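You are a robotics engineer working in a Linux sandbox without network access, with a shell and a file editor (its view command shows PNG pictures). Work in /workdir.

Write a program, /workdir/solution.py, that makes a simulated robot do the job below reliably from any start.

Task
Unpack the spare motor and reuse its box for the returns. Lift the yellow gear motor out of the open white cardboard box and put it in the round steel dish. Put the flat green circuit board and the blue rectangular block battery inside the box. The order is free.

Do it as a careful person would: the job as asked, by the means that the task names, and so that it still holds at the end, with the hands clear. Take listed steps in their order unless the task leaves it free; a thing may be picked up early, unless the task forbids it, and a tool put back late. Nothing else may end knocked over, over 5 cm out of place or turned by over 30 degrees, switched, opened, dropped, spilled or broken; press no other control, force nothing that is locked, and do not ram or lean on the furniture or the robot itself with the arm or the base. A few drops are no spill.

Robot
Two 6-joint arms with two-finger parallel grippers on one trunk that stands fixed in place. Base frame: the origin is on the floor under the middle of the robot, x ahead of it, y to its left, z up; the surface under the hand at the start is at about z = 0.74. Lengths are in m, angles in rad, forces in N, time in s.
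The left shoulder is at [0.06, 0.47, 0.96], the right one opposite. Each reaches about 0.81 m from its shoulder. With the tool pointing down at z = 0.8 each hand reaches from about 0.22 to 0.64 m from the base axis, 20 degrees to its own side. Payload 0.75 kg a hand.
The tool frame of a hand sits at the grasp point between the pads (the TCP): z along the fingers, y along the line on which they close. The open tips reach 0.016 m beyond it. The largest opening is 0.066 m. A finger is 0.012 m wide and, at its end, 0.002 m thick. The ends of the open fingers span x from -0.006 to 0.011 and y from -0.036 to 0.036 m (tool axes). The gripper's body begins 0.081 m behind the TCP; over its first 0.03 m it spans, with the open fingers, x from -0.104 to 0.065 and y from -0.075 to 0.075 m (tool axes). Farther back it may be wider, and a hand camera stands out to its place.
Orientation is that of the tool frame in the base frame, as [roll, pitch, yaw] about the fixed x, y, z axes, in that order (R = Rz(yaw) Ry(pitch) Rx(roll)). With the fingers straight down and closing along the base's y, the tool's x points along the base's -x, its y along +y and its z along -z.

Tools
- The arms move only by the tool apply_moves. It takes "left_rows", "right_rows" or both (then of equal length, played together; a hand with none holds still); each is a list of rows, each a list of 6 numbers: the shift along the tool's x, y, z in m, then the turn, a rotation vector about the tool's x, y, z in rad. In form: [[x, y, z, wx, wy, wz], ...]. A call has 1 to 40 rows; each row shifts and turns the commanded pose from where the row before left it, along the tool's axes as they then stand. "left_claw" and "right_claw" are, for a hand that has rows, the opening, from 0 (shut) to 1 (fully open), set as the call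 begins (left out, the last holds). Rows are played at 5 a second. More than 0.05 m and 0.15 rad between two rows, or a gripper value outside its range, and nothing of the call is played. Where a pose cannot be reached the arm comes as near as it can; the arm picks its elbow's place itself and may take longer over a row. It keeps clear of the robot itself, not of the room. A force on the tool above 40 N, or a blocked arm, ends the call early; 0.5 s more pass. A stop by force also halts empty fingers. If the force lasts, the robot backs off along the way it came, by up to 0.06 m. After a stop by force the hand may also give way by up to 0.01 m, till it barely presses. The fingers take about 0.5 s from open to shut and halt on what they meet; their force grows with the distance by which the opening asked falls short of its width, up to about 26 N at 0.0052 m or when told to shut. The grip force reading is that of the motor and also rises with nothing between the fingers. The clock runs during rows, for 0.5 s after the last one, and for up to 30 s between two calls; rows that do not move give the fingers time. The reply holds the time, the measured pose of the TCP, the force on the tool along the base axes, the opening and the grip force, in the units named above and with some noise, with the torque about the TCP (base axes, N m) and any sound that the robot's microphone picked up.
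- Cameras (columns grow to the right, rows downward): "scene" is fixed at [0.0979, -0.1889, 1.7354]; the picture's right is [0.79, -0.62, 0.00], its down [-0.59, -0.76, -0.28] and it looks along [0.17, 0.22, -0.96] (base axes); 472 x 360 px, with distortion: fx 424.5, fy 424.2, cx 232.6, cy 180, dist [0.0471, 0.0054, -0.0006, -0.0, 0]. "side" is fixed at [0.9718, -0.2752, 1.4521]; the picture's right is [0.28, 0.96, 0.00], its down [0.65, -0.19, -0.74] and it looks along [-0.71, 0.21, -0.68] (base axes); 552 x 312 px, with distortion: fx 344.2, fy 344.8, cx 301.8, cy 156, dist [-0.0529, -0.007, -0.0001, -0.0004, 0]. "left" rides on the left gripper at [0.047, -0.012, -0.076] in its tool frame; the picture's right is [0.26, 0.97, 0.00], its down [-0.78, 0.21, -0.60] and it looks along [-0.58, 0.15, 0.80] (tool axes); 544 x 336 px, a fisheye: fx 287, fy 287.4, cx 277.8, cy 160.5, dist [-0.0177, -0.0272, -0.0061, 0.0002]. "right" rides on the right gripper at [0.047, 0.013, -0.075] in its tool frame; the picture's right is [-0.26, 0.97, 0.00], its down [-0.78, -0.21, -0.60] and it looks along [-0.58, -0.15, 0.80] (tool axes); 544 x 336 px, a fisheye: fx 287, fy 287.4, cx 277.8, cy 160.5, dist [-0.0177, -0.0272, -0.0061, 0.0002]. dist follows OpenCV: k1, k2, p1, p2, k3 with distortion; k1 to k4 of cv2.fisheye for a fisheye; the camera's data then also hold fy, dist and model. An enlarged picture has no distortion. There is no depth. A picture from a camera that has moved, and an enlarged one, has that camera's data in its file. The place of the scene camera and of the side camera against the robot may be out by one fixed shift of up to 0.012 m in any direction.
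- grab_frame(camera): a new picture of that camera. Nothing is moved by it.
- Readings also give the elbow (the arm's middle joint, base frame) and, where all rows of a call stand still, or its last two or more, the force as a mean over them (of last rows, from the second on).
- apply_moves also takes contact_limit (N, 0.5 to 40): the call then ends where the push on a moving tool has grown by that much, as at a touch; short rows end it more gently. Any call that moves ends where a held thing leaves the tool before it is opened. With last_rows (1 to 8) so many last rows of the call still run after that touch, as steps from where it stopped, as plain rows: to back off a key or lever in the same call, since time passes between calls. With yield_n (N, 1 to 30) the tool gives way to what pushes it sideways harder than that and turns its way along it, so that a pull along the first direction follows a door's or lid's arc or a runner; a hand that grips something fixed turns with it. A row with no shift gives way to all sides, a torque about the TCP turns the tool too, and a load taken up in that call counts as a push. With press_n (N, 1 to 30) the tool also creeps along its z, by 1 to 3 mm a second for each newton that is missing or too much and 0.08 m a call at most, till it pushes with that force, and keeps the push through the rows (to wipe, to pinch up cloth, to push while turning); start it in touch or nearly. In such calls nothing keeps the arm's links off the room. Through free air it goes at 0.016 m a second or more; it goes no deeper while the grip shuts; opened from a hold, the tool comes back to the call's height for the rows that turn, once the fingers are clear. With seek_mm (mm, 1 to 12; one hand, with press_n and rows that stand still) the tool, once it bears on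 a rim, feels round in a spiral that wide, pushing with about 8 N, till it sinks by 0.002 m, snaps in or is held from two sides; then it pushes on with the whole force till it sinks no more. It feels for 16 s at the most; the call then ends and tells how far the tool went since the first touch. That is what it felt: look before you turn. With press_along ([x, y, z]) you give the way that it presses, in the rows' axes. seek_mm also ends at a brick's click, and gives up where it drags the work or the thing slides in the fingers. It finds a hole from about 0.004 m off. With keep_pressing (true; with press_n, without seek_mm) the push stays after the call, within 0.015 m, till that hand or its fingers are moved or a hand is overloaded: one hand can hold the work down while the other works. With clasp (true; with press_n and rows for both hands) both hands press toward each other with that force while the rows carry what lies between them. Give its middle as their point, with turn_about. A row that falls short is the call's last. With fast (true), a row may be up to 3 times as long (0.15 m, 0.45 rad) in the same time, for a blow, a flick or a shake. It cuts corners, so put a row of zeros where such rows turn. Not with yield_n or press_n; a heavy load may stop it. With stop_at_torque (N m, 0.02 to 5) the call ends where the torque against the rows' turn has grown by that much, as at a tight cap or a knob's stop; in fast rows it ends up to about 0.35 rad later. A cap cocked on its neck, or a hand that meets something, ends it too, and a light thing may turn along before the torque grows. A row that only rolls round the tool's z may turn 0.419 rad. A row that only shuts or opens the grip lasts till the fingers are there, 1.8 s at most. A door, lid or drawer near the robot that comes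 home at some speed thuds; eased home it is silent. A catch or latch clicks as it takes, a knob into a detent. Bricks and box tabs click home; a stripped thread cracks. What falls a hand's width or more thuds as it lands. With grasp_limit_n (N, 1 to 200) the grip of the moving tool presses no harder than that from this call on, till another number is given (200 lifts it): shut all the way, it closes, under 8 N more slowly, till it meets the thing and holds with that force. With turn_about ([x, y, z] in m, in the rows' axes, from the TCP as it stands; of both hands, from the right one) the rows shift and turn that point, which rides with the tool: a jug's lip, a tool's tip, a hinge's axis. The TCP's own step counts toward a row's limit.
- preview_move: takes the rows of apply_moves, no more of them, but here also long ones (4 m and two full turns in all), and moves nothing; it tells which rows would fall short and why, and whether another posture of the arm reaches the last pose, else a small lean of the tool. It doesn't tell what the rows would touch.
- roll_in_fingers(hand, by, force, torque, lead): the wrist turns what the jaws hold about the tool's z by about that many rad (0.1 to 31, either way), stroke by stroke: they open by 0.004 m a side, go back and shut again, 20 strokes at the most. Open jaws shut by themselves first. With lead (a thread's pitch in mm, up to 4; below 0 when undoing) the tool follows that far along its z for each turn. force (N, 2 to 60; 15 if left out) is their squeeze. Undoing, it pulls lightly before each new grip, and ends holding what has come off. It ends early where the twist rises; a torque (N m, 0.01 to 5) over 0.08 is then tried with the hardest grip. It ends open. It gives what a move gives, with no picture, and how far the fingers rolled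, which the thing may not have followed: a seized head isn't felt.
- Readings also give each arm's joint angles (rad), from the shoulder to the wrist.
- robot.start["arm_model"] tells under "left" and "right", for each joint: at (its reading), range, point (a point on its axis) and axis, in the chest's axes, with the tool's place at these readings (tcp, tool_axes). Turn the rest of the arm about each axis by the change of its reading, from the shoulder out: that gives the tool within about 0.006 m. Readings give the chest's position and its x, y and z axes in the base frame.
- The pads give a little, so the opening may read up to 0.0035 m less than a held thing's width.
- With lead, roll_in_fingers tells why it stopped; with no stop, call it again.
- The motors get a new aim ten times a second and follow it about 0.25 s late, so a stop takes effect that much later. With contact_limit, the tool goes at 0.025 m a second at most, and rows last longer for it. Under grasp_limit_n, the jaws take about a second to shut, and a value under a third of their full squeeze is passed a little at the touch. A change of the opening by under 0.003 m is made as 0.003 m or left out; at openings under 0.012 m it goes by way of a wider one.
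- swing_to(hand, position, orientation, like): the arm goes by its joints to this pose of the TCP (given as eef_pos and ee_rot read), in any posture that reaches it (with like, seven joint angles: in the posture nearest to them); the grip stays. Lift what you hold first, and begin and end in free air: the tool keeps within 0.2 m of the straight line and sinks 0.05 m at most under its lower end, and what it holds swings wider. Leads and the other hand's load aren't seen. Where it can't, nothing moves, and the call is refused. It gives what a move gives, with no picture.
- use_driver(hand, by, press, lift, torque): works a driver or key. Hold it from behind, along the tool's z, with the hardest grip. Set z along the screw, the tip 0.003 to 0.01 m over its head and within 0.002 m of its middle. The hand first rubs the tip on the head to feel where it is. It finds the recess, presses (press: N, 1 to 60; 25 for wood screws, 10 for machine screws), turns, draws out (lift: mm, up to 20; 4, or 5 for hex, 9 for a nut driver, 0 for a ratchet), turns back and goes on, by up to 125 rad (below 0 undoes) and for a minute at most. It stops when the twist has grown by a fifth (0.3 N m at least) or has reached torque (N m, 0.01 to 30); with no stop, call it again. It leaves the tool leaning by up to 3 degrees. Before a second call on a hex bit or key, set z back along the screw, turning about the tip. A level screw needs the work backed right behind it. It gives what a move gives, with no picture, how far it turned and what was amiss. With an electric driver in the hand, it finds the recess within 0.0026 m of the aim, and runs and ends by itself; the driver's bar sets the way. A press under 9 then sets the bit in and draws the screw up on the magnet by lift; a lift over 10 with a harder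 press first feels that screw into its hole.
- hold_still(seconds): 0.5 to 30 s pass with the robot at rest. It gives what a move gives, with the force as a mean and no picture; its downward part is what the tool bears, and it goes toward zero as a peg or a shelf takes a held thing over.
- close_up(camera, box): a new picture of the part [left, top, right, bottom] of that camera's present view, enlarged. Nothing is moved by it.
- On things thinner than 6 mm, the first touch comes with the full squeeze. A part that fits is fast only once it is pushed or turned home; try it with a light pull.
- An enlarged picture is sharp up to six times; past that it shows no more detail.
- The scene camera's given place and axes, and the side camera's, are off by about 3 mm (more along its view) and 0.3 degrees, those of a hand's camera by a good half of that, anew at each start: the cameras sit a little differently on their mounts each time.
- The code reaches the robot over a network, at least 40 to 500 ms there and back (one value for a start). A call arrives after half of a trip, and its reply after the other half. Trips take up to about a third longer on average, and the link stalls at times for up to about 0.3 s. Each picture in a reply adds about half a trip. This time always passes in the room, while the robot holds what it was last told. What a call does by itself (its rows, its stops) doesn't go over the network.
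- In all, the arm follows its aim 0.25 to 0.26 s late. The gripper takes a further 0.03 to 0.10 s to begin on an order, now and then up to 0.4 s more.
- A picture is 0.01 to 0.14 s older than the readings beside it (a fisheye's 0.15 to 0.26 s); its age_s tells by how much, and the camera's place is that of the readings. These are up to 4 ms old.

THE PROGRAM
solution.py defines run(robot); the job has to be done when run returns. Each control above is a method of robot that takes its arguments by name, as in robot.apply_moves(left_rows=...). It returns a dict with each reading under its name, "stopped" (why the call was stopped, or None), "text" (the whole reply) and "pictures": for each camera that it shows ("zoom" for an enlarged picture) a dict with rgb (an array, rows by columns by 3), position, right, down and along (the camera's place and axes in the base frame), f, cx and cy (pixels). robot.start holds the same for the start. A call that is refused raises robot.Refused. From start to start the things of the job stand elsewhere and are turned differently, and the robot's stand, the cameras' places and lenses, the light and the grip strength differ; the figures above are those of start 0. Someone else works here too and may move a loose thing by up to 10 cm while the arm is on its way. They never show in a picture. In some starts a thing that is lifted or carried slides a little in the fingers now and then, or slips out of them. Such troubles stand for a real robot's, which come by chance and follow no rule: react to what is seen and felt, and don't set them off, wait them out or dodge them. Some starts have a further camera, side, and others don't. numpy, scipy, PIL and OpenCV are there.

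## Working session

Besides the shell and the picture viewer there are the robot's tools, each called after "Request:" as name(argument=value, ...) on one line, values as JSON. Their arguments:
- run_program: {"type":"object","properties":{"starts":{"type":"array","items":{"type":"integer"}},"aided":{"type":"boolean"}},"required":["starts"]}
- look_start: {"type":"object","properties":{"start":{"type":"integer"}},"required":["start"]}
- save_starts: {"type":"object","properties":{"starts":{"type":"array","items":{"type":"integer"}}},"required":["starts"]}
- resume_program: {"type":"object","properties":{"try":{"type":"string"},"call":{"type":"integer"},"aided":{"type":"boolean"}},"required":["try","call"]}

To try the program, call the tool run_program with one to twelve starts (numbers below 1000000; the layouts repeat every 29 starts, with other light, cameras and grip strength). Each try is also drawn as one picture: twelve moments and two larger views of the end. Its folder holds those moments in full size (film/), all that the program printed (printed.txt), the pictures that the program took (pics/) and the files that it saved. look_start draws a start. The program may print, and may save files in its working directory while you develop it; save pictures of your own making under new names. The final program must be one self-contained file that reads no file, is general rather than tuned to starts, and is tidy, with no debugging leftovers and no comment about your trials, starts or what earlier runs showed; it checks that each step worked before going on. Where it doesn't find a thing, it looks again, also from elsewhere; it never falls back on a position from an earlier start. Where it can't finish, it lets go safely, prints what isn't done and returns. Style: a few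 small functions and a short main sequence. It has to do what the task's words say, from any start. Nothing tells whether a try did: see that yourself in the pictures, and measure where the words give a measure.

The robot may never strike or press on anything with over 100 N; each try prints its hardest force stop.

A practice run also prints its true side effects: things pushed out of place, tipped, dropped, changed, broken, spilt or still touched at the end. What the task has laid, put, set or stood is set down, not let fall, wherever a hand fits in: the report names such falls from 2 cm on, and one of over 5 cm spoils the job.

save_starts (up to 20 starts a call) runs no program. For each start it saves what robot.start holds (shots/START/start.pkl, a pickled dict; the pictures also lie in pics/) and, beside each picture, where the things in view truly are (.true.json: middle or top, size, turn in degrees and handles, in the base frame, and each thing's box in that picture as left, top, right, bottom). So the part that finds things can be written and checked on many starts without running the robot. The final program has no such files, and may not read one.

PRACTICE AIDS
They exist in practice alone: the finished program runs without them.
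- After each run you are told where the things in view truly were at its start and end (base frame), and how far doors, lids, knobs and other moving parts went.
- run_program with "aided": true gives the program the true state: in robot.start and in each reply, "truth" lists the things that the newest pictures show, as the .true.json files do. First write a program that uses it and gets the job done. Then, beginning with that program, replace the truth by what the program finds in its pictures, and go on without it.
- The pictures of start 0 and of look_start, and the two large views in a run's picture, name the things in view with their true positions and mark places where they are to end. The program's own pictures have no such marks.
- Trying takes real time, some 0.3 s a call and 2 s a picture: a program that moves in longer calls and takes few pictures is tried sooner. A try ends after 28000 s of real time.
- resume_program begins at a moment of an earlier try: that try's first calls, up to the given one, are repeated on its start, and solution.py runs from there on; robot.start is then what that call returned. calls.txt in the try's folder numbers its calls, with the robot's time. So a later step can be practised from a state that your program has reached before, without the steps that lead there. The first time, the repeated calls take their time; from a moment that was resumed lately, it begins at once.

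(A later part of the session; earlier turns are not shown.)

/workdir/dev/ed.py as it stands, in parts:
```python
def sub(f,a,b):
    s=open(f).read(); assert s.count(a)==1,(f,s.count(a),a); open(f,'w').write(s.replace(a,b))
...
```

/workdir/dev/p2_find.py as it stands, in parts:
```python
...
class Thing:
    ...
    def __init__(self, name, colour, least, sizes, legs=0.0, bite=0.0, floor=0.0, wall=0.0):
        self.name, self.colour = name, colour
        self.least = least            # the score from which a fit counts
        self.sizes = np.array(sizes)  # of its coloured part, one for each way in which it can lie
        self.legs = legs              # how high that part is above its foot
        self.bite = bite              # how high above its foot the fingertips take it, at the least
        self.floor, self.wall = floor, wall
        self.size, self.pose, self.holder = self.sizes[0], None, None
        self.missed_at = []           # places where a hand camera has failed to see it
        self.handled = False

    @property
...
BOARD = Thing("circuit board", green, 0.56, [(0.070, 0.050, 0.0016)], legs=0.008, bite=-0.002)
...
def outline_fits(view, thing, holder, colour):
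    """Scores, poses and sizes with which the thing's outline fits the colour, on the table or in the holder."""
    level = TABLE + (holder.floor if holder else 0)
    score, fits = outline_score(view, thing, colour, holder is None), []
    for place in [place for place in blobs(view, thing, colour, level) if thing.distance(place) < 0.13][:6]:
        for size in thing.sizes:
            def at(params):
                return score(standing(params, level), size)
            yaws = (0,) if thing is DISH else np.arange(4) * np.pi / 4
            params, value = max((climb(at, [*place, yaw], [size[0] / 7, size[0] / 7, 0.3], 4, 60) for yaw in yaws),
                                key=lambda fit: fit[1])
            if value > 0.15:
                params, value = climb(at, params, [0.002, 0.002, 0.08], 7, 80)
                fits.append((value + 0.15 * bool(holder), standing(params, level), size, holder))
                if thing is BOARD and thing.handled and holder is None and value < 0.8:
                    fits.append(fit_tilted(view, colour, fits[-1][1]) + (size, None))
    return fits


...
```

```bash
cd /workdir/dev; cat p3_arm.py; cat p4_plan.py
```

```text
# ---------------------------------------------------------------- an arm

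class Trouble(Exception):
    """A step didn't go as planned."""


class Moved(Trouble):
    """A thing was seen in a new place."""


class Blocked(Trouble):
    """The hand has met something."""


class Lost(Trouble):
    """A thing can't be seen or can't be reached."""


class Arm:
    """One arm. All poses are true ones; the error of its readings is learnt from what its camera sees."""

    REACH = 0.577  # from shoulder to wrist; any straighter and the joints' friction reads as a push
    # How large the errors may be: joint zeros, sag of shoulder and elbow, the map's place,
    # and the camera's place on the hand.
    SPREAD = np.r_[0.02, 0.01, 0.015, 0.06, 0.02, 0.03, 0.04, 0.04, 0.008, 0.008, 0.002, [0.005] * 3,
                   [0.0018] * 3, [0.003] * 3]

    def __init__(self, robot, side):
        model = robot.start["arm_model"][side]
        shoulder, elbow, wrist = np.array(model["point"])[[1, 3, 5]]
        self.robot, self.side, self.reading = robot, side, robot.start
        self.shoulder = shoulder + robot.start["chest position"]
        self.upper, self.fore, self.hand = np.linalg.norm(np.diff([shoulder, elbow, wrist, model["tcp"]], axis=0), axis=1)
        self.errors, self.rest = np.zeros(len(self.SPREAD)), np.zeros(6)
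        self.normal, self.evidence = np.diag(self.SPREAD ** -2.0), np.zeros(len(self.SPREAD))
        self.looks, self.asked = 0, self.width
        self.load, self.hold = None, None  # the thing in the fingers, and its pose in the tool frame

    @property
    def width(self):
        return self.reading[self.side + "_grip_width"]

    @property
    def squeeze(self):
        return self.reading[self.side + "_finger_force"]

    @property
    def read_pose(self):
        turn = Rotation.from_euler("xyz", self.reading[self.side + "_ee_rot"]).as_rotvec()
        return frame(self.reading[self.side + "_eef_pos"], turn)

    @property
    def pose(self):
        return nudged(self.read_pose, self.offset(self.read_pose))

    def solids(self):
        """The fingers and their load, in the tool frame."""
        load = [apply(self.hold, self.load.bulk() * 1.1)] if self.load else []
        return [*fingers(self.width), *load]

    def wrist(self, pose):
        return pose[..., :3, 3] - self.hand * pose[..., :3, 2]

    def joints(self, pose):
        """The elbow's place and the six joints' axes at a pose (or a stack of them)."""
        out = self.wrist(pose) - self.shoulder
        span, across = np.linalg.norm(out, axis=-1, keepdims=True), unit(np.cross(UP, out))
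        along = np.minimum((self.upper ** 2 + span ** 2 - self.fore ** 2) / (2 * span), self.upper)
        upper = along * unit(out) + np.sqrt(np.maximum(self.upper ** 2 - along ** 2, 0)) * np.cross(unit(out), across)
        bend = unit(np.cross(out - upper, pose[..., :3, 2]))
        bend *= np.sign((bend * across).sum(-1, keepdims=True))
        return self.shoulder + upper, np.broadcast_arrays(UP, across, across, unit(out - upper), bend, pose[..., :3, 2])

    def slopes(self, pose):
        """How each of the errors shifts and turns the hand at this pose."""
        tcp, wrist, (elbow, axes) = pose[:3, 3], self.wrist(pose), self.joints(pose)
        joints = np.r_[np.cross(axes, tcp - [self.shoulder, self.shoulder, elbow, wrist, wrist, wrist]).T, np.transpose(axes)]
        sag = joints[:, 1:3] * [np.hypot(*(wrist - joint)[:2]) for joint in (self.shoulder, elbow)]
        return np.c_[joints, sag, np.eye(6), np.kron(np.eye(2), pose[:3, :3])]

    def offset(self, read):
        return self.slopes(read)[:, :-6] @ self.errors[:-6] + self.rest

    def as_read(self, pose):
        read = pose
        for _ in range(3):
            read = nudged(pose, -self.offset(read))
        return read

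    def radius(self, points):
        return np.linalg.norm((points - self.shoulder)[..., :2], axis=-1)

    def stretch(self, pose):
        return np.linalg.norm(self.wrist(pose) - self.shoulder - self.errors[8:11], axis=-1)

    def leaning(self, pose):
        """The pose, with the fingers leaning outward if that is needed to reach it."""
        across = np.cross(pose[:3, 3] - self.shoulder, UP)
        for _ in range(50):
            if self.stretch(pose) <= self.REACH:
                break
            pose = nudged(pose, np.r_[0, 0, 0, 0.015 * unit(across)])
        return pose

    def look(self, table):
        """A view from the hand camera; it also refines what is known of the arm's errors."""
        picture = self.robot.grab_frame(camera=self.side)["pictures"][self.side]
        view, read = fisheye_view(picture), self.read_pose
        expected = self.pose  #D
        mount, slopes = np.linalg.inv(read) @ view.pose, self.slopes(read)
        view.pose = nudged(read, slopes @ self.errors + self.rest) @ mount
        for solid in self.solids():
            view = view.masked(apply(self.pose, solid))
        information = register(view, table, self.looks > 1)
        if information is not None:
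            measured = twist_between(read, view.pose @ np.linalg.inv(mount))
            lever = np.eye(6)
            lever[:3, 3:] = np.cross(np.eye(3), read[:3, 3] - view.pose[:3, 3]).T
            noise = lever @ np.linalg.inv(information) @ lever.T + np.diag([0.0002] * 3 + [0.0007] * 3) ** 2
            unmodelled = np.diag([0.0005] * 3 + [0.0015] * 3) ** 2
            weight = np.linalg.inv(noise + unmodelled)
            self.normal += slopes.T @ weight @ slopes
            self.evidence += slopes.T @ weight @ measured
            self.errors = np.linalg.solve(self.normal, self.evidence)
            self.rest = unmodelled @ weight @ (measured - slopes @ self.errors)
            self.looks += 1
        dbg('   look', len(_LOG) - 1, self.side, information is not None, (twist_between(expected, self.pose) * ([1e3] * 3 + [57.3] * 3)).round(1))  #D
        return view

    def play(self, poses, still=2, width=None, **options):
        """Plays the steps from the present reading through these poses (as read), with the fingers so wide."""
        if width is not None:
            self.asked = float(np.clip(width, 0, OPEN))
            options[self.side + "_claw"] = self.asked / OPEN
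        path = [self.read_pose] + poses
        steps = [np.linalg.inv(a) @ b for a, b in zip(path, path[1:])]
        rows = [np.r_[step[:3, 3], turn_of(step)].tolist() for step in steps] + [[0.0] * 6] * still
        for first in range(0, len(rows), 40):
            self.reading = self.robot.apply_moves(**{self.side + "_rows": rows[first:first + 40]}, **options)
            if self.load and (self.width < 0.008 or "left the tool" in str(self.reading["stopped"])):
                lost, self.load = self.load, None
                raise Trouble(f"the {lost.name} slipped out of the fingers")
            if self.reading["stopped"]:
                raise Blocked(self.reading["stopped"])

    def grip(self, width):
        self.play([], 3, width)

    def step(self, goal, pace=0.03, **options):
        """One move on a straight line for the wrist; the hand turns the way that its last joint allows."""
        ends = [self.read_pose, self.as_read(goal)]
        wrists = [self.wrist(pose) for pose in ends]
        outward = [heading(wrist - self.shoulder) for wrist in wrists]
        yaws = [out + wrap(heading(pose[:3, 1]) - np.pi / 2 - out) for pose, out in zip(ends, outward)]
        leans = [turn_of(frame(turn=-UP * yaw) @ pose @ hand_pose((0, 0, 0), 0).T) for pose, yaw in zip(ends, yaws)]
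        turning = abs(yaws[1] - yaws[0]) + np.linalg.norm(leans[1] - leans[0])
        length = np.linalg.norm(wrists[1] - wrists[0]) + self.hand * np.linalg.norm(leans[1] - leans[0])
        poses = []
        for part in np.linspace(0, 1, int(max(length / pace, turning / 0.13)) + 2)[1:]:
            wrist, yaw, lean = (a + part * (b - a) for a, b in (wrists, yaws, leans))
            pose = frame(wrist, UP * yaw) @ frame(turn=lean) @ hand_pose((0, 0, 0), 0)
            poses.append(pose @ frame((0, 0, self.hand)))
        self.play(poses, **options)
        dbg('     ', len(_LOG) - 1, self.side, 'to', goal[:3, 3].round(3), 'miss', (twist_between(goal, self.pose) * ([1e3] * 3 + [57.3] * 3)).round(1), self.reading[self.side + '_ft_force'], self.width, round(self.stretch(goal), 3))  #D

    def take_up_slack(self):
        """Before a lift: loads the shoulder up to its friction, so that the fingers don't swing inward."""
        across = np.cross(self.pose[:3, 3] - self.shoulder, UP)
        self.play([frame(self.shoulder, 0.04 * unit(across)) @ frame(-self.shoulder) @ self.read_pose], 0)

    def distance(self, goal):
        return np.linalg.norm(goal[:3, 3] - self.pose[:3, 3])

    def miss(self, goal):
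        return max(self.distance(goal), 0.07 * np.linalg.norm(twist_between(self.pose, goal)[3:]))

    def move(self, goal, within=0.012, **options):
        """Steps to the goal till the friction's lag is made up. Returns whether the hand got down to it."""
        short = np.inf
        for _ in range(3):
            self.step(goal, **options)
            short, before = self.pose[2, 3] - goal[2, 3], short
            if self.miss(goal) < within or short > max(0.012, before - 0.002):
                break
        return short < max(within, 0.008)


# ---------------------------------------------------------------- choosing the hand's poses

GRID = 0.004                             # side of a cell of the clutter map
BEAM = (0.187, 0.845)                    # x and z of the upper front edge of the robot's own beam
PRESS_RADIUS = 0.708                     # how far from the shoulder the pads can press on the board
PAD = np.array([0.002, 0.0, 0.012])      # between the ends of the pads, in the tool frame
LOOKOUT = np.array([0.015, 0.0, -0.04])  # from where the open hand takes a last look, in the tool frame
BODY = np.concatenate([grid.reshape(3, -1).T for grid in (  # the underside of the gripper and its cameras
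    np.mgrid[-0.022:0.022:3j, -0.075:0.075:11j, -0.078:0:1j],
    np.mgrid[0.04:0.064:2j, -0.03:0.03:5j, -0.069:0:1j],
    np.mgrid[-0.12:-0.05:4j, -0.025:0.025:3j, -0.085:0:1j])])
BODY = np.r_[BODY, BODY + LOOKOUT, BODY[::2] - (0, 0, 0.11)]  # and the way on which it comes


def clutter_map(view):
    """Guessed heights of what stands around, from its width; the floor beside the bench counts as clutter."""
    free = (view.wood * view.seen > 0.5).astype(np.uint8)
    for thing in THINGS:
        if thing.pose is not None:
            cv2.fillConvexPoly(free, cv2.convexHull(view.project(apply(thing.pose, thing.bulk() * 1.1)).astype(np.int32)), 1)
    taken = cv2.morphologyEx((view.plan(free, cell=GRID) < 0.5).astype(np.uint8), cv2.MORPH_CLOSE, np.ones((2, 2)))
    heights = np.minimum(cv2.distanceTransform(taken, cv2.DIST_L2, 3) * 2 * GRID, 0.05)
    bulky = cv2.morphologyEx(taken, cv2.MORPH_OPEN, cv2.getStructuringElement(cv2.MORPH_ELLIPSE, (25, 25)))
    bulky[:round((0.45 - AREA[0, 0]) / GRID)] = 0  # near the robot, what is that wide is the floor
    tall = 0.16 * cv2.dilate(cv2.dilate(bulky, np.ones((9, 9))) * taken, np.ones((5, 5)))
    return blur(np.maximum(cv2.dilate(heights, np.ones((9, 9))) * taken, tall).astype(np.float32), 0.8)


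def on_map(image, points):
    return map_coordinates(image, np.moveaxis((points[..., :2] - AREA[0]) / GRID, -1, 0), order=1, mode="nearest")


def clearance(bench, thing, points):
    """How far the points are from the clutter and from the other things."""
    gaps = [-other.inside(points)[0] for other in THINGS if other.pose is not None and other is not thing]
    room = cv2.distanceTransform((bench.clutter < 0.003).astype(np.uint8), cv2.DIST_L2, 3) * GRID
    return np.min([on_map(room, points), *gaps], 0)


def opening(thing, holder, hand):
    """How wide the fingers open around the thing; the box's walls leave them little room."""
    wish = thing.size[1] + (0.028 if thing.astray else 0.02)
    if holder is not BOX:
        return min(wish, OPEN)
    return min(wish, 0.0525 if abs(hand[:3, 1] @ BOX.pose[:3, 0]) > 0.7 else 0.03)


def grasp_yaws(thing):
    """The yaws from which the thing can be grasped; into the box the fingers fit only square to the walls."""
    if thing.holder is not BOX:
        return [0, np.pi]
    yaws = wrap(heading(BOX.pose[:3, 0]) - heading(thing.pose[:3, 0]) + np.arange(4) * np.pi / 2)
    return [yaw for yaw in yaws if abs(np.cos(yaw)) * opening(thing, BOX, thing.pose @ hand_pose(0 * UP, yaw)) > 0.021]


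def hand_cost(bench, arm, hands, thing, holder):
    """How bad each of a stack of hand poses is for work on the thing, on the table or in the holder."""
    solids = [BODY, *fingers(opening(thing, holder, hands[0]))]
    points = apply(hands, np.concatenate(solids if holder else solids + [*fingers(OPEN) + LOOKOUT]))
    depth = np.maximum(TABLE - 0.002 - points[..., 2], np.maximum((BEAM - points[..., ::2]).min(-1), 0))
    if holder is None:
        depth += 0.25 * np.maximum(TABLE + on_map(bench.clutter, points) - points[..., 2], 0)
    for other in THINGS:
        if other.pose is not None and other is not thing and other.holder is None:
            within, under = other.inside(points)
            deep = np.minimum(other.wall - within, under) if other is holder else np.minimum(within, under) + 0.008
            depth = np.maximum(depth, deep)
    stretch = arm.stretch(hands)
    twisted = np.arccos(np.clip((arm.joints(hands)[1][4] * hands[..., :3, 1]).sum(-1), -1, 1))
    return (depth.max(-1) / 0.003 + depth.sum(-1) / 0.04
            + ((stretch - np.clip(stretch, 0.24, 0.555)) / 0.025) ** 2 + np.maximum(stretch - arm.REACH, 0) / 0.001
            + (twisted / 3) ** 2 + 30 * np.maximum(twisted - 2.8, 0))


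def tips_at(width, height, along, across, yaw, tilt, roll):
    """Hand poses in a thing's frame, with the lowest fingertip at this height above its foot."""
    hands = hand_pose((0, 0, 0), yaw, tilt, roll)
    lowest = apply(hands, np.concatenate(fingers(width)))[..., 2].min(-1)
    pad = hands[..., :3, :3] @ PAD
    hands[..., :3, 3] = np.stack([along - pad[..., 0], across - pad[..., 1], height - lowest], -1)
    return hands


def grasps(thing, params):
    height = max(thing.bite, thing.size[2] - 0.032) - 0.006 * thing.astray
    return tips_at(thing.size[1], height, *np.moveaxis(params, -1, 0))


def best_grasp(bench, arm, thing, yaw, skew=0.06):
    """The cost and the hand's pose, in the thing's frame, of the best grasp from about this yaw."""
    ideal = np.array([0, 0, yaw, 0, 0])
    slack = np.array([0.012, 0.002, skew, 0.45, 0.04] if thing is BOARD else [0.003, 0.002, skew, 0.45, 0.08])
    if thing.astray:
        slack[[0, 1, 4]] = 0.012, (opening(thing, BOX, thing.pose @ grasps(thing, ideal)) - thing.size[1]) / 4, 0.15

    def score(params):
        steep = 40 * np.maximum(abs(params[:, 3] - 0.3) - 0.42, 0)
        hands = thing.pose @ grasps(thing, params)
        return -(((params - ideal) / slack) ** 2).sum(1) - steep - hand_cost(bench, arm, hands, thing, thing.holder)
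    params, value = climb(score, ideal, np.minimum(slack, 0.6), 12, 250)
    return -value, grasps(thing, params)


def set_down_poses(thing, params, level):
    """Poses of the thing from x, y, yaw, height and lean; and the cost of its drop or of pressing it level."""
    poses = frame(turn=np.c_[params[:, 4:], 0 * params[:, 0]]) @ standing(params[:, :3] * (0, 0, 1), 0)
    pressed = np.maximum(-apply(poses, thing.bulk())[..., 2].min(-1) - params[:, 3], 0)
    poses[:, :3, 3] = np.c_[params[:, :2], level + params[:, 3]]
    lean = np.linalg.norm(params[:, 4:], axis=1)
    return poses, (params[:, 3] ** 2 + pressed ** 2) / 0.01 ** 2 + lean ** 2 * (thing.size[2] / 0.007 + 1) + (lean / 0.42) ** 4


def best_delivery(bench, arm, thing, hold, holder):
    """The cost and the hand's pose, in the holder's frame, of the best way to set the thing down in it."""
    middle = np.r_[holder.pose[:2, 3], heading(holder.pose[:3, 0]) + np.pi / 2]
    level = TABLE + holder.floor - thing.legs + 0.006 * any(other.holder is holder for other in THINGS if other is not thing)
    slack = np.array([0.004, 0.004, 0.05] if holder is BOX else [0.012, 0.012, 9.0])

    def score(params):
        poses, cost = set_down_poses(thing, params, level)
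        off = params[:, :3] - middle
        off[:, 2] = wrap(off[:, 2], np.pi)
        jut = np.maximum(holder.wall + 0.003 - holder.inside(apply(poses, thing.bulk()))[0].min(-1), 0) / 0.002
        return -cost - jut - ((off / slack) ** 2).sum(1) - hand_cost(bench, arm, poses @ np.linalg.inv(hold), thing, holder)
    spread = [*np.minimum(slack, 0.8), 0.004, 0.15, 0.15]
    params, value = max((climb(score, [*middle + (0, 0, turn), 0.003, 0, 0], spread, 14, 250) for turn in (0, np.pi)),
                        key=lambda fit: fit[1])
    return -value, np.linalg.inv(holder.pose) @ set_down_poses(thing, params[None], level)[0][0] @ np.linalg.inv(hold)


def best_relay(bench, arm, taker, thing):
    """The hand's pose for setting its load down on a free spot where the taker can grasp it from straight above."""
    upright = grasps(thing, np.array([[0, 0, 0, 0, 0], [0, 0, np.pi, 0, 0]]))

    def score(params):
        poses, cost = set_down_poses(thing, params, TABLE)
        spots, gap = standing(params[:, :3], TABLE), clearance(bench, thing, apply(poses, thing.bulk())).min(-1)
        cost = 3 * cost + (np.maximum(0.05 - gap, 0) / 0.018) ** 2
        cost += 4 * sum(np.linalg.norm(params[:, :2] - end[:2, 3], axis=1) for end in (arm.pose, JOBS[thing].pose) if end is not None)
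        cost += np.minimum(*(hand_cost(bench, taker, spots @ grasp, thing, None) for grasp in upright))
        return -cost - hand_cost(bench, arm, poses @ np.linalg.inv(arm.hold), thing, None)
    starts = RANDOM.uniform([0.17, -0.35, -np.pi, 0, 0, 0], [0.55, 0.35, np.pi, 0, 0, 0], (3000, 6))
    params, value = max((climb(score, start, [0.02, 0.02, 0.3, 0.001, 0.08, 0.08], 9, 120)
                         for start in starts[np.argsort(-score(starts))[:5]]), key=lambda fit: fit[1])
    dbg('  relay', round(-value, 1), params.round(3))  #D
    return set_down_poses(thing, params[None], TABLE)[0][0] @ np.linalg.inv(arm.hold)


def best_pull(bench, arm):
    """The shift that gives the board room to turn and brings it well within the arm's reach."""
    pulls = np.mgrid[-0.04:0.04:17j, -0.04:0.04:17j, 0:0:1j].reshape(3, -1).T
    spots = BOARD.pose[:3, 3] + pulls
    cramped = np.maximum(0.05 - clearance(bench, BOARD, spots), 0) / 0.008
    far = np.maximum(arm.radius(spots) - 0.66, 0) / 0.015
    return pulls[np.argmin(cramped ** 2 + far ** 2 + (pulls ** 2).sum(1) / 0.025 ** 2)]


def best_slide(bench, arm, angle):
    """How to slide the board round by about the angle: the cost, the hand's pose and opening, the shift and the turn."""
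    radius, outward = arm.radius(BOARD.pose[:3, 3]), heading(BOARD.pose[:3, 3] - arm.shoulder)
    width = 0.044 if radius < PRESS_RADIUS + 0.005 else 0.004
    sweep = np.clip(1.2 * angle, -0.7, 0.7) if radius < PRESS_RADIUS - 0.011 else 0
    spots = apply(BOARD.pose, np.mgrid[-0.025:0.025:11j, -0.015:0.015:7j, 0:0:1j].reshape(3, -1).T)  # well inside its feet
    spot = min(spots, key=lambda spot: BOARD.distance(spot) + 10 * max(arm.radius(spot), PRESS_RADIUS))
    yaws, tilts = np.mgrid[-0.7:0.71:0.1, 0:0.69:0.02].reshape(2, -1)  # any flatter, and the pads' ends don't touch
    hands = tips_at(width, BOARD.legs + BOARD.size[2], 0, 0, outward - sweep / 2 + yaws, tilts, 0)
    pull = best_pull(bench, arm)
    costs = np.maximum(*(hand_cost(bench, arm, end @ hands, BOARD, None) for end in (frame(spot), frame(spot + pull, UP * sweep))))
    best = np.argmin(costs + (tilts / 0.45) ** 2 + (yaws / 0.4) ** 2)
    return costs[best], frame(spot) @ hands[best], width, pull, sweep
```

```bash
cd /workdir/dev; cat p5_act.py; cat rec.py
```

```text
# ---------------------------------------------------------------- moving near things

CARRY = TABLE + BOX.size[2] + 0.025  # the level that fingers and loads stay above between places
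DANGLE = 0.052                       # how far below the TCP a load may come to hang if it slides or pivots


def backed(arm, hand, height):
    """The hand drawn back along its fingers till the TCP is at this height."""
    return arm.leaning(hand @ frame((0, 0, (height - hand[2, 3]) / hand[2, 2])))


def above(arm, hand, level, aside=(0, 0)):
    """The hand shifted aside, and drawn back till its fingers and their load clear the level."""
    hand = hand @ frame((*aside, 0))
    hanging = hand[2, 3] - apply(hand, np.concatenate(arm.solids()))[:, 2].min()
    return backed(arm, hand, level + max(hanging, DANGLE if arm.load else 0))


def heights(start, end, stride):
    return np.linspace(start, end, int(abs(end - start) / stride) + 2)[1:]


def raised(arm, hand, height):
    """The hand taken straight up till the TCP is at this height."""
    return arm.leaning(frame(UP * (height - hand[2, 3])) @ hand)


def lift(arm, height):
    goal = raised(arm, arm.pose, arm.pose[2, 3] + height)
    arm.take_up_slack()
    arm.move(goal, 0.4 * height, still=0)
    return goal


def rise(arm):
    """Up to the carrying level: a load straight up from its place, but out of the box back along the fingers."""
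    top = above(arm, arm.pose, CARRY)[2, 3]
    if arm.pose[2, 3] < top - 0.012:
        way = raised if arm.load and not BOX.covers(arm.pose[:3, 3]) else backed
        clear = lift(arm, 0.025)
        for height in heights(clear[2, 3], max(top, clear[2, 3]), 0.04):
            arm.step(way(arm, clear, height), still=0)


def lower(arm, hand):
    """Along the fingers to the pose, in short steps; a touch may end the way a little earlier."""
    arm.move(backed(arm, hand, arm.pose[2, 3] - 0.005), 0.004)
    way = heights(arm.pose[2, 3], hand[2, 3] + 0.004, 0.014)
    with suppress(Blocked):
        if all(arm.move(backed(arm, hand, height), 0.008, still=1) for height in way):
            arm.step(hand, contact_limit=8)
    if arm.pose[2, 3] - hand[2, 3] > (0.025 if arm.load else 0.012):
        raise Blocked("something is in the hand's way")


def alike(a, b):
    return np.linalg.norm(twist_between(a, b) / ([0.025] * 3 + [0.4] * 3)) < 1


def check(view, *things):
    for thing in filter(None, things):
        if not follow(view, thing):
            thing.missed_at.append(thing.pose[:3, 3])
            raise Trouble(f"the {thing.name} doesn't show where it was")


def close_in(bench, arm, thing, hand, plan):
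    """Brings the empty hand just over the thing. After each look at it, plan gives the pose to go to."""
    bench.make_way(arm)
    rise(arm)
    for level in (CARRY + 0.025, TABLE + (thing.holder or thing).bulk()[:, 2].max() + 0.028):
        if not arm.move(above(arm, hand, level, LOOKOUT[:2]), width=OPEN):
            raise Blocked("something is in the hand's way")
        check(arm.look(bench.table), thing.holder, thing)
        before, hand = hand, plan(hand)
        if not alike(before, hand):
            raise Moved(f"the {thing.name} lies otherwise than it did")
    return hand


# ---------------------------------------------------------------- the steps of the job

HOPELESS = 40  # the cost of a pose that isn't worth trying
DETOUR = 6     # the cost of handling a thing once more


def pick(bench, arm, thing, grasp):
    def plan(hand):
        yaw = heading(hand[:3, 1]) - heading(thing.pose[:3, 1])
        cost, grasp = best_grasp(bench, arm, thing, min(grasp_yaws(thing), key=lambda other: abs(wrap(other - yaw))))
        dbg('  grasp', round(cost, 1), grasp[:3, 3])  #D
        if cost > HOPELESS:
            raise Moved(f"the {thing.name} can't be grasped from here")
        return thing.pose @ grasp
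    hand = close_in(bench, arm, thing, thing.pose @ grasp, plan)
    arm.grip(opening(thing, thing.holder, hand))
    lower(arm, hand)
    hand = hand @ frame((np.linalg.inv(hand) @ arm.pose)[:3, 3] * (1, 0, 1))
    thing.handled = True
    arm.grip(0)
    dbg('  gripped', thing.name, arm.width)  #D
    if not -0.006 < arm.width - thing.size[1] < 0.008:
        raise Trouble(f"the fingers missed the {thing.name}")
    arm.load, arm.hold = thing, np.linalg.inv(hand) @ thing.pose
    thing.pose = thing.holder = None


def leave_board(arm):
    """Opened around the board, the fingers would wedge in the box and lift it. So they first slide off it."""
    for _ in range(3):
        arm.grip(BOARD.size[1] + 0.0004)
        dbg('  slack', arm.width, arm.squeeze)  #D
        lift(arm, 0.015)
        arm.grip(opening(BOARD, BOX, arm.pose) + 0.001)
        arm.grip(BOARD.size[1] - 0.004)
        dbg('  narrowed', arm.width, arm.squeeze)  #D
        if arm.squeeze < 1:
            break


def set_down(arm, hand, holder):
    lower(arm, hand)
    thing, arm.load = arm.load, None
    if thing is BOARD and holder is BOX:
        leave_board(arm)
    else:
        arm.grip(arm.width + (0.01 if holder is BOX else 0.02))
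    rise(arm)


def set_aside(bench, arm, taker):
    thing, hand = arm.load, best_relay(bench, arm, taker, arm.load)
    rise(arm)
    arm.move(above(arm, hand, CARRY))
    arm.move(above(arm, hand, TABLE + 0.04))
    arm.look(bench.table)
    set_down(arm, hand, None)
    thing.pose = hand @ arm.hold


def best_taker(bench, thing):
    """The arm that could best deliver the thing if it held it from straight above, after the cost of that."""
    hold = np.linalg.inv(grasps(thing, np.zeros(5)))
    return min(((best_delivery(bench, arm, thing, hold, JOBS[thing])[0], arm) for arm in bench.arms), key=lambda way: way[0])


def deliver(bench, arm):
    """Sets the arm's load down in its holder, or on the way where it can be taken better."""
    thing, holder = arm.load, JOBS[arm.load]
    least, taker = best_taker(bench, thing)
    cost, hand = best_delivery(bench, arm, thing, arm.hold, holder)
    dbg('  deliver', thing.name, round(cost, 1), 'ideal', round(least, 1), taker.side, 'lean', round(np.degrees(np.arccos(-hand[2, 2]))), hand[:3, 3])  #D
    if cost > least + DETOUR:
        return set_aside(bench, arm, taker)
    rise(arm)
    past_fingers = np.array([[0, -0.1], [0.04, 0.1]]) * (1, np.sign(arm.shoulder[1]))
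    lookouts = [above(arm, holder.pose @ hand, CARRY, aside) for aside in past_fingers]
    arm.move(min(lookouts, key=lambda pose: max(arm.stretch(pose), 0.565)))
    check(arm.look(bench.table), holder)
    hand = holder.pose @ hand
    arm.step(above(arm, hand, CARRY))
    set_down(arm, hand, holder)
    arm.move(above(arm, hand, CARRY + 0.025, (0.025, 0)), width=OPEN)
    if not shows_inside(arm.look(bench.table), thing, holder):
        raise Trouble(f"the {thing.name} doesn't show in the {holder.name}")
    thing.holder = holder


def slide_board(bench, arm, angle):
    """With the fingertips pressed on the board, draws it into the open and turns it toward the angle."""
    def plan(_):
        return best_slide(bench, arm, angle)[1]
    close_in(bench, arm, BOARD, plan(None), plan)
    _, hand, width, pull, sweep = best_slide(bench, arm, angle)
    dbg('  pull', pull, round(sweep, 2), round(arm.radius(BOARD.pose[:3, 3]), 3), round(_, 1))  #D
    arm.grip(width)
    lower(arm, hand)
    BOARD.handled = True
    push = dict(press_n=8, press_along=(-arm.pose[2, :3]).tolist())
    arm.play([], 6, **push)
    pivot, way = arm.read_pose @ frame(PAD), pull - 0.008 * unit((hand[:3, 3] - arm.shoulder) * (1, 1, 0))
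    twists = [np.r_[way * min(part, 1), UP * sweep * max(part - 1, 0) / 1.5] for part in np.linspace(0.17, 2.5, 15)]
    arm.play([nudged(pivot, twist) @ frame(-PAD) for twist in twists], **push)
    rise(arm)
    BOARD.pose = frame(pull) @ BOARD.pose
    arm.move(above(arm, frame(pull) @ hand, CARRY, LOOKOUT[:2]), width=OPEN)
    check(arm.look(bench.table), BOARD)


def ways_to_fetch(bench, thing):
    """Cost, arm and grasp of each way; and by what angle the thing is to be slid round first, or None."""
    least = best_taker(bench, thing)[0]
    for arm in bench.arms:
        outward = heading(thing.pose[:3, 3] - arm.shoulder) - heading(thing.pose[:3, 0])
        for yaw, slide in [(yaw, False) for yaw in grasp_yaws(thing)] + [(outward, True)] * (thing is BOARD and not thing.holder):
            cost, grasp = best_grasp(bench, arm, thing, yaw, *[1.5] * slide)
            angle = wrap(heading(grasp[:3, 1]) - np.pi / 2, np.pi)
            if cost < HOPELESS:
                hold = np.linalg.inv(frame(turn=-UP * angle * slide) @ grasp)
                cost = 4 + max(cost, best_slide(bench, arm, angle)[0]) / 2 if slide else cost + 4 * angle ** 2
                cost += min(best_delivery(bench, arm, thing, hold, JOBS[thing])[0], least + DETOUR)
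                cost += 3 * sum(way == (arm, slide) and alike(hand, thing.pose @ grasp) for way, hand in bench.tried)
                yield cost, arm, grasp, angle if slide else None


def advance(bench, thing):
    """Takes the thing one step on its way to its holder."""
    arm = next((arm for arm in bench.arms if arm.load is thing), None)
    for needed in [BOX, DISH] + [thing] * (arm is None):
        if needed.pose is None:
            raise Lost(f"the {needed.name} can't be found")
    if arm is None:
        ways = sorted(ways_to_fetch(bench, thing), key=lambda way: way[0])
        dbg('ways', thing.name, [(round(w[0], 1), w[1].side, w[3] and round(np.degrees(w[3]))) for w in ways])  #D
        if not ways:
            raise Lost(f"the {thing.name} can't be reached")
        _, arm, grasp, angle = ways[0]
        bench.tried.append(((arm, angle is not None), thing.pose @ grasp))
        if angle is not None:
            return slide_board(bench, arm, angle)
        pick(bench, arm, thing, grasp)
    deliver(bench, arm)


# ---------------------------------------------------------------- the whole job

TOUR = ((0.30, 0.30, 0.95, 0.7), (0.33, 0.14, 0.93, -2.0), (0.40, 0.17, 0.93, -0.6))  # x, y, z, yaw of the left hand


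def undone():
    return [thing for thing, holder in JOBS.items() if thing.holder is not holder]


class Bench:
    """The arms, and maps of the wood's grain and of the clutter."""

    def __init__(self, robot):
        self.robot, self.arms = robot, [Arm(robot, side) for side in ("left", "right")]
        self.table, self.clutter, self.surveyed = None, None, False
        self.tried = []  # each way tried so far: its arm and whether it was a slide, then the hand's pose

    def make_way(self, worker=None):
        """Takes the other arms off to their sides."""
        for arm in self.arms:
            x, y, z = (0.24, 0.65, 0.905) if arm.load else (0.25, 1.0, 1.08)
            place = hand_pose((x, y * arm.shoulder[1], z), 0)
            if arm is not worker and arm.miss(place) > 0.05:
                if not arm.load and arm.asked < OPEN:  # neither shut on anything nor wedged between the box's walls
                    arm.grip(arm.width + (0.008 if arm.asked == 0 else -0.005))
                rise(arm)
                arm.step(place, width=None if arm.load else OPEN)

    def lookouts(self, arm):
        """Poses from which the hand camera sees over the bench and into the holders."""
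        side = np.sign(arm.shoulder[1])
        for x, y, z, yaw in TOUR:
            yield hand_pose((x, y * side, z), yaw * side)
        for holder in (BOX, DISH):
            if holder.pose is not None:
                middle = holder.pose[:3, 3]
                if arm.radius(middle) < 0.65:
                    yield above(arm, hand_pose(middle, heading(middle - arm.shoulder)), CARRY + 0.04, (0.035, 0))

    def survey(self, thing):
        """Finds the things with the scene camera, and with the hand cameras where that isn't enough."""
        self.make_way()
        scene = scene_view(self.robot)
        wanted = THINGS if self.table is None else [BOX, DISH] + [thing] * all(arm.load is not thing for arm in self.arms)
        self.table = grain(scene)[0]
        missing = [other for other in wanted if not search(scene, other)]
        for arm in self.arms:
            for pose in self.lookouts(arm):
                if not arm.load and (missing or arm.looks < 3):
                    self.make_way(arm)
                    arm.step(pose)
                    view = arm.look(self.table)
                    missing = [other for other in missing if not search(view, other)]
        self.clutter, self.surveyed = clutter_map(scene), True


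def search(view, thing):
    """Looks for the thing anywhere in the view, and returns whether it shows."""
    thing.pose, thing.holder, holder = None, None, JOBS.get(thing)
    if not locate(view, thing) and holder and holder.pose is not None and shows_inside(view, thing, holder):
        thing.holder = holder
    return thing.pose is not None or thing.holder is not None


def attempt(bench, step, *arguments):
    """Carries out a step, and returns the trouble that it met, if any."""
    try:
        step(bench, *arguments)
    except (Trouble, bench.robot.Refused) as trouble:
        print(f"Trouble: {trouble}.")
        dbg("TROUBLE", len(_LOG) - 1, trouble)  #D
        return trouble


def work_on(bench, thing, patience=14):
    """Advances the thing till it is in its holder; after trouble, the bench is surveyed anew."""
    while thing in undone() and patience > 0:
        if bench.surveyed:
            trouble = attempt(bench, advance, thing)
            patience -= 4 if isinstance(trouble, Lost) else 1
        else:
            trouble = attempt(bench, Bench.survey, thing)
            patience -= bool(trouble)
        if trouble and (not isinstance(trouble, Moved) or patience % 3 == 2):
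            bench.surveyed = False
    for arm in bench.arms * 3:
        if arm.load:
            attempt(bench, set_aside, arm, arm)


def run(robot):
    bench = Bench(robot)
    for thing in JOBS:
        if thing is MOTOR or MOTOR.holder is not BOX:
            work_on(bench, thing)
    for _ in range(3):
        attempt(bench, Bench.make_way)
    for thing in undone():
        print(f"Not done: the {thing.name} isn't in the {JOBS[thing].name}.")


# ---- development recorder
import pickle as _pk, time as _tm
np.set_printoptions(precision=4, suppress=True, linewidth=170)
_LOG = []; _F = None
def dbg(*a):
    a = [str(x).replace('np.float64', '').replace('np.', '') for x in a]
    global _F
    _F = _F or open('dbg.txt', 'w'); print(*a, file=_F); _F.flush()
class _Rec:
    def __init__(s, r): s.r = r; s.start = r.start if 'scene' in r.start['pictures'] else dict(r.start, pictures=r.grab_frame(camera='scene')['pictures']); s.Refused = r.Refused; _LOG.append(('start', {}, s.start))
    def __getattr__(s, n):
        def f(**k):
            out = getattr(s.r, n)(**k); _LOG.append((n, k, out))
            odd = [l for l in out['text'].split('\n') if n == 'apply_moves' and not l.startswith(('left_', 'right_', 't:', 'chest', 'left joints', 'right joints'))]
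            if odd or out['stopped']: dbg('  call', len(_LOG) - 1, out['stopped'], odd)
            return out
        return f
_NAMES = {'box': 'spares box', 'dish': 'steel parts dish', 'circuit board': 'blinker kit board', 'motor': 'gear motor', 'battery': 'block battery'}
def _truth(name):
    tr = _LOG[-1][2].get('truth') or []
    if isinstance(tr, dict): tr = tr.get('things', [])
    return next((t for t in tr if t['name'] == _NAMES[name]), None)
def compare(thing):
    t = next((x for n, k, o in _LOG[:-10:-1] for x in (o.get('truth') or []) if x['name'] == _NAMES[thing.name]), None)
    if t and thing.pose is not None:
        dbg('      err', thing.name, ((thing.pose[:2, 3] - t['centre'][:2]) * 1e3).round(1), round(np.degrees(wrap(heading(thing.pose[:3, 0]) - np.radians(t['yaw']), np.pi / 2))), 'true', t['centre'], t['yaw'], t['tilt'])
_run = run
def run(robot):
    t = _tm.time()
    try: _run(_Rec(robot))
    finally:
        dbg('real time', round(_tm.time() - t), 'calls', len(_LOG)); _pk.dump(_LOG, open('log.pkl', 'wb'))
```

```bash
cd /workdir/dev; cat drop3.py; cat mk3.sh; cat dr.sh; cat ed.py; cat ev.py
```

```text
# ---- development: lets the board fall at some point of its way, a few times, to try the recovery
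_deliver, _n = deliver, [0]
_rng = None
def deliver(bench, arm):
    global _rng
    _rng = _rng or np.random.default_rng(int(bench.robot.start['left_eef_pos'][0] * 1e4))
    dbg('LIFTED', _n[0], arm.width)
    if _n[0] < 3:
        _n[0] += 1
        part = _rng.uniform(-0.5, 0.6)
        if part < 0:
            lift(arm, 0.16 + 0.2 * part)
        else:
            rise(arm); goal = arm.pose.copy(); goal[:2, 3] += part * (BOX.pose[:2, 3] - goal[:2, 3]); arm.move(arm.leaning(goal))
        arm.load = None
        arm.grip(arm.width + 0.003); arm.grip(0)
        arm.look(bench.table)
        m = _truth('circuit board')
        dbg('DROPPED', 'part %.1f' % part, m and (m['centre'], m['tilt']))
        raise Trouble('test drop')
    return _deliver(bench, arm)
def _run(robot):
    bench = Bench(robot)
    work_on(bench, BOARD, 18)
    attempt(bench, Bench.make_way)
    dbg('LEFT', BOARD in undone())
#!/bin/sh
cd /workdir/dev; cat p1_see.py p2_find.py p3_arm.py p4_plan.py p5_act.py rec.py $1 | sed 's/print(f"Trouble: {trouble}.")/pass/' > ../solution.py; python3 -m py_compile ../solution.py && rm -rf ../__pycache__
#!/bin/sh
cd /workdir/runs; for d in $1*; do echo "== $d $(cd ../dev; python3 t14.py $d)"; grep "DROPPED\|TROUBLE\|gripped\|LIFTED" $d/dbg.txt | grep -v "test drop" | cut -c1-75 | sed 's/TROUBLE/T/; s/stopped in row .* hand): the force.*/FORCE/; s/something is in the hand.s way/blocked/; s/the motor lies otherwise than it did/moved/; s/the motor slipped out of the fingers/slip/; s/the fingers missed the motor/miss/; s/  gripped motor/g/; s/LIFTED \(.\).*/UP\1/' | tr '\n' ';' | sed 's/DROPPED/\n  DROP/g'; echo; done
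def sub(f,a,b):
    s=open(f).read(); assert s.count(a)==1,(f,s.count(a),a); open(f,'w').write(s.replace(a,b))
def cut(f,a,b,new):
    s=open(f).read(); i=s.index(a); j=s.index(b,i) if b else len(s); open(f,'w').write(s[:i]+new+s[j:])
"""events of aided runs: slides in the fingers, things moved by others"""
import sys,pickle,glob,numpy as np
from scipy.spatial.transform import Rotation as R
N={'gear motor':'motor','blinker kit board':'board','block battery':'batt','spares box':'box','steel parts dish':'dish'}
import builtins
def print(*a):
    global NL; NL+=1
    if NL<16 or "END" in a[0]: builtins.print(*a)
for d in sorted(glob.glob('../runs/'+sys.argv[1]+'*')):
    NL=0; L=pickle.load(open(d+'/log.pkl','rb')); print(d.split('/')[-1],len(L)); last={}; held=None; line=''
    for i,(n,k,o) in enumerate(L):
        tr={N[t['name']]:t for t in o.get('truth',[]) if t['name'] in N}
        if 't' not in o: continue
        side='left' if 'left_rows' in k else 'right'
        p=np.array(o[side+'_eef_pos']); Rm=R.from_euler('xyz',o[side+'_ee_rot']).as_matrix(); w=o[side+'_grip_width']; f=o[side+'_finger_force']
        now=min((m for m in('motor','board','batt') if m in tr and (f>8 or m==held and k.get(side+'_claw') is None) and w>.008 and np.linalg.norm(tr[m]['centre']-p)<.05),key=lambda m:np.linalg.norm(tr[m]['centre']-p),default=None)
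        if now:
            rel=Rm.T@(np.array(tr[now]['centre'])-p)*1e3
            if now!=held: line='  hold %s@%d w%.1f f%.0f rel%s:'%(now,i,w*1e3,f,rel.round(0)); r0=rel; t0=o['t']
            elif np.linalg.norm((rel-r0)*(.5,.5,1))>1.8: line+=' %d:%s t%s'%(i,rel.round(0),tr[now].get('tilt')); r0=rel
        elif held: print(line,'end %d %.0fs'%(i,o['t']-t0),'SLIP' if w<.008 or o['stopped'] else '')
        for m,t in tr.items():
            if m in last and m not in(now,held):
                dd=np.linalg.norm(np.array(t['centre'])-last[m][0]['centre']); dy=(t.get('yaw',0)-last[m][0].get('yaw',0)+180)%360-180
                if dd>.004 or abs(dy)>6: print('  moved',m,'calls',last[m][1],i,'by %.0fmm %.0fdeg'%(dd*1e3,dy),'to',t['centre'],t.get('tilt'),'hand %.0f>%.0fmm'%(last[m][2]*1e3,np.linalg.norm(p-last[m][0]['centre'])*1e3))
            last[m]=(t,i,np.linalg.norm(p-t['centre']))
        held=now
    print('  END',{m:(t[0]['centre'],t[0].get('tilt')) for m,t in last.items()})
```

```bash
cd /workdir/dev; python3 - <<'E'
from ed import *
sub('p2_find.py',"""        self.handled = False
""","""        self.handled = self.fallen = False
""")
sub('p2_find.py',"if thing is BOARD and thing.handled and holder is None and value < 0.8:","if thing is BOARD and thing.fallen and holder is None and value < 0.75:")
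sub('p3_arm.py',"""                lost, self.load = self.load, None
""","""                lost, self.load = self.load, None
                lost.fallen = True
""")
sub('p5_act.py',"""    BOARD.handled = True
""","")
sub('drop3.py',"""        arm.load = None
""","""        arm.load = None; BOARD.fallen = True
""")
E
./mk3.sh drop3.py
```

```text
(no output)
```

Request:
run_program(starts=[172], aided=true)

```text
start 172: the program ran to its end; ended at 428 s after 257 calls; force stops 0; side effects: none; picture: runs/043_start172/film.png
truly, at the start (base frame, m): gear motor middle [0.309, -0.073, 0.766], turned -135.0 degrees; parts dish top [0.29, 0.128, 0.754], turned -32.0 degrees; blinker kit board middle [0.578, 0.007, 0.746], turned -10.0 degrees; spares box middle [0.312, -0.073, 0.788], turned -135.0 degrees; block battery middle [0.312, -0.354, 0.764], turned -72.0 degrees; steel parts dish middle [0.29, 0.128, 0.761], turned -32.0 degrees; soldering iron middle [0.456, 0.186, 0.78], turned -90.0 degrees; motor axle middle [0.286, -0.068, 0.763], turned to -0.0 degrees (shut 0.0, open 360.0); foam pad middle [0.312, -0.073, 0.748], turned -135.0 degrees; iron stand middle [0.455, 0.172, 0.763], turned -90.0 degrees; green rechargeable cell middle [0.446, -0.05, 0.748], turned -90.0 degrees; orange rechargeable cell middle [0.461, -0.05, 0.748], turned -90.0 degrees; blue rechargeable cell middle [0.476, -0.05, 0.748], turned -90.0 degrees; cell tray middle [0.47, -0.05, 0.744], turned -90.0 degrees; purple rechargeable cell middle [0.491, -0.05, 0.748], turned -90.0 degrees; tin of brass wool middle [0.54, 0.165, 0.755], turned -90.0 degrees
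truly, at the end (base frame, m): gear motor middle [0.304, -0.072, 0.766], turned -133.0 degrees; parts dish top [0.29, 0.128, 0.754], turned -32.0 degrees; blinker kit board middle [0.367, -0.039, 0.764], turned -50.0 degrees; spares box middle [0.307, -0.072, 0.788], turned -133.0 degrees; block battery middle [0.312, -0.354, 0.764], turned -72.0 degrees; spares box lid middle [0.28, -0.45, 0.744], turned -90.0 degrees; supply lead plug middle [0.463, 0.419, 0.768], turned -90.0 degrees; nail brush middle [0.45, 0.57, 0.757], turned -80.0 degrees; red test lead middle [0.44, -0.344, 0.746]; LED lamp board middle [0.455, 0.4, 0.749], turned -90.0 degrees; microfibre cloth middle [0.289, 0.708, 0.761], its own corners [[0.334, 0.811, 0.743], [0.37, 0.695, 0.743], [0.239, 0.578, 0.743], [0.289, 0.767, 0.804]], 28% lying open; red test lead plug middle [0.51, -0.36, 0.779], turned -90.0 degrees; black test lead plug middle [0.51, -0.33, 0.779], turned -90.0 degrees; supply lead middle [0.532, 0.39, 0.76]; push switch bin middle [0.52, -0.627, 0.765], turned -90.0 degrees; cross screwdriver middle [0.525, 0.55, 0.755], turned -86.0 degrees
truly, parts that move: motor axle turns from 0 (shut) to 360 (open) degrees: -0 at the start, -0 to -0 on the way, -0 at the end; voltage dial turns from 0 (shut) to 270 (open) degrees: 0 at the start, 0 to 0 on the way, 0 at the end; heat dial turns from 0 (shut) to 270 (open) degrees: 0 at the start, 0 to 0 on the way, 0 at the end; station power key slides from 0 (shut) to 2 (open) mm: -0 at the start, -0 to -0 on the way, -0 at the end; meter dial turns from 0 (shut) to 270 (open) degrees: 0 at the start, 0 to 0 on the way, 0 at the end; fan power key slides from 0 (shut) to 2 (open) mm: -0 at the start, -0 to -0 on the way, -0 at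 the end; fan rotor turns from 0 (shut) to 360 (open) degrees: 0 at the start, 0 to 0 on the way, 0 at the end; supply power key slides from 0 (shut) to 2 (open) mm: -0 at the start, -0 to -0 on the way, -0 at the end
```

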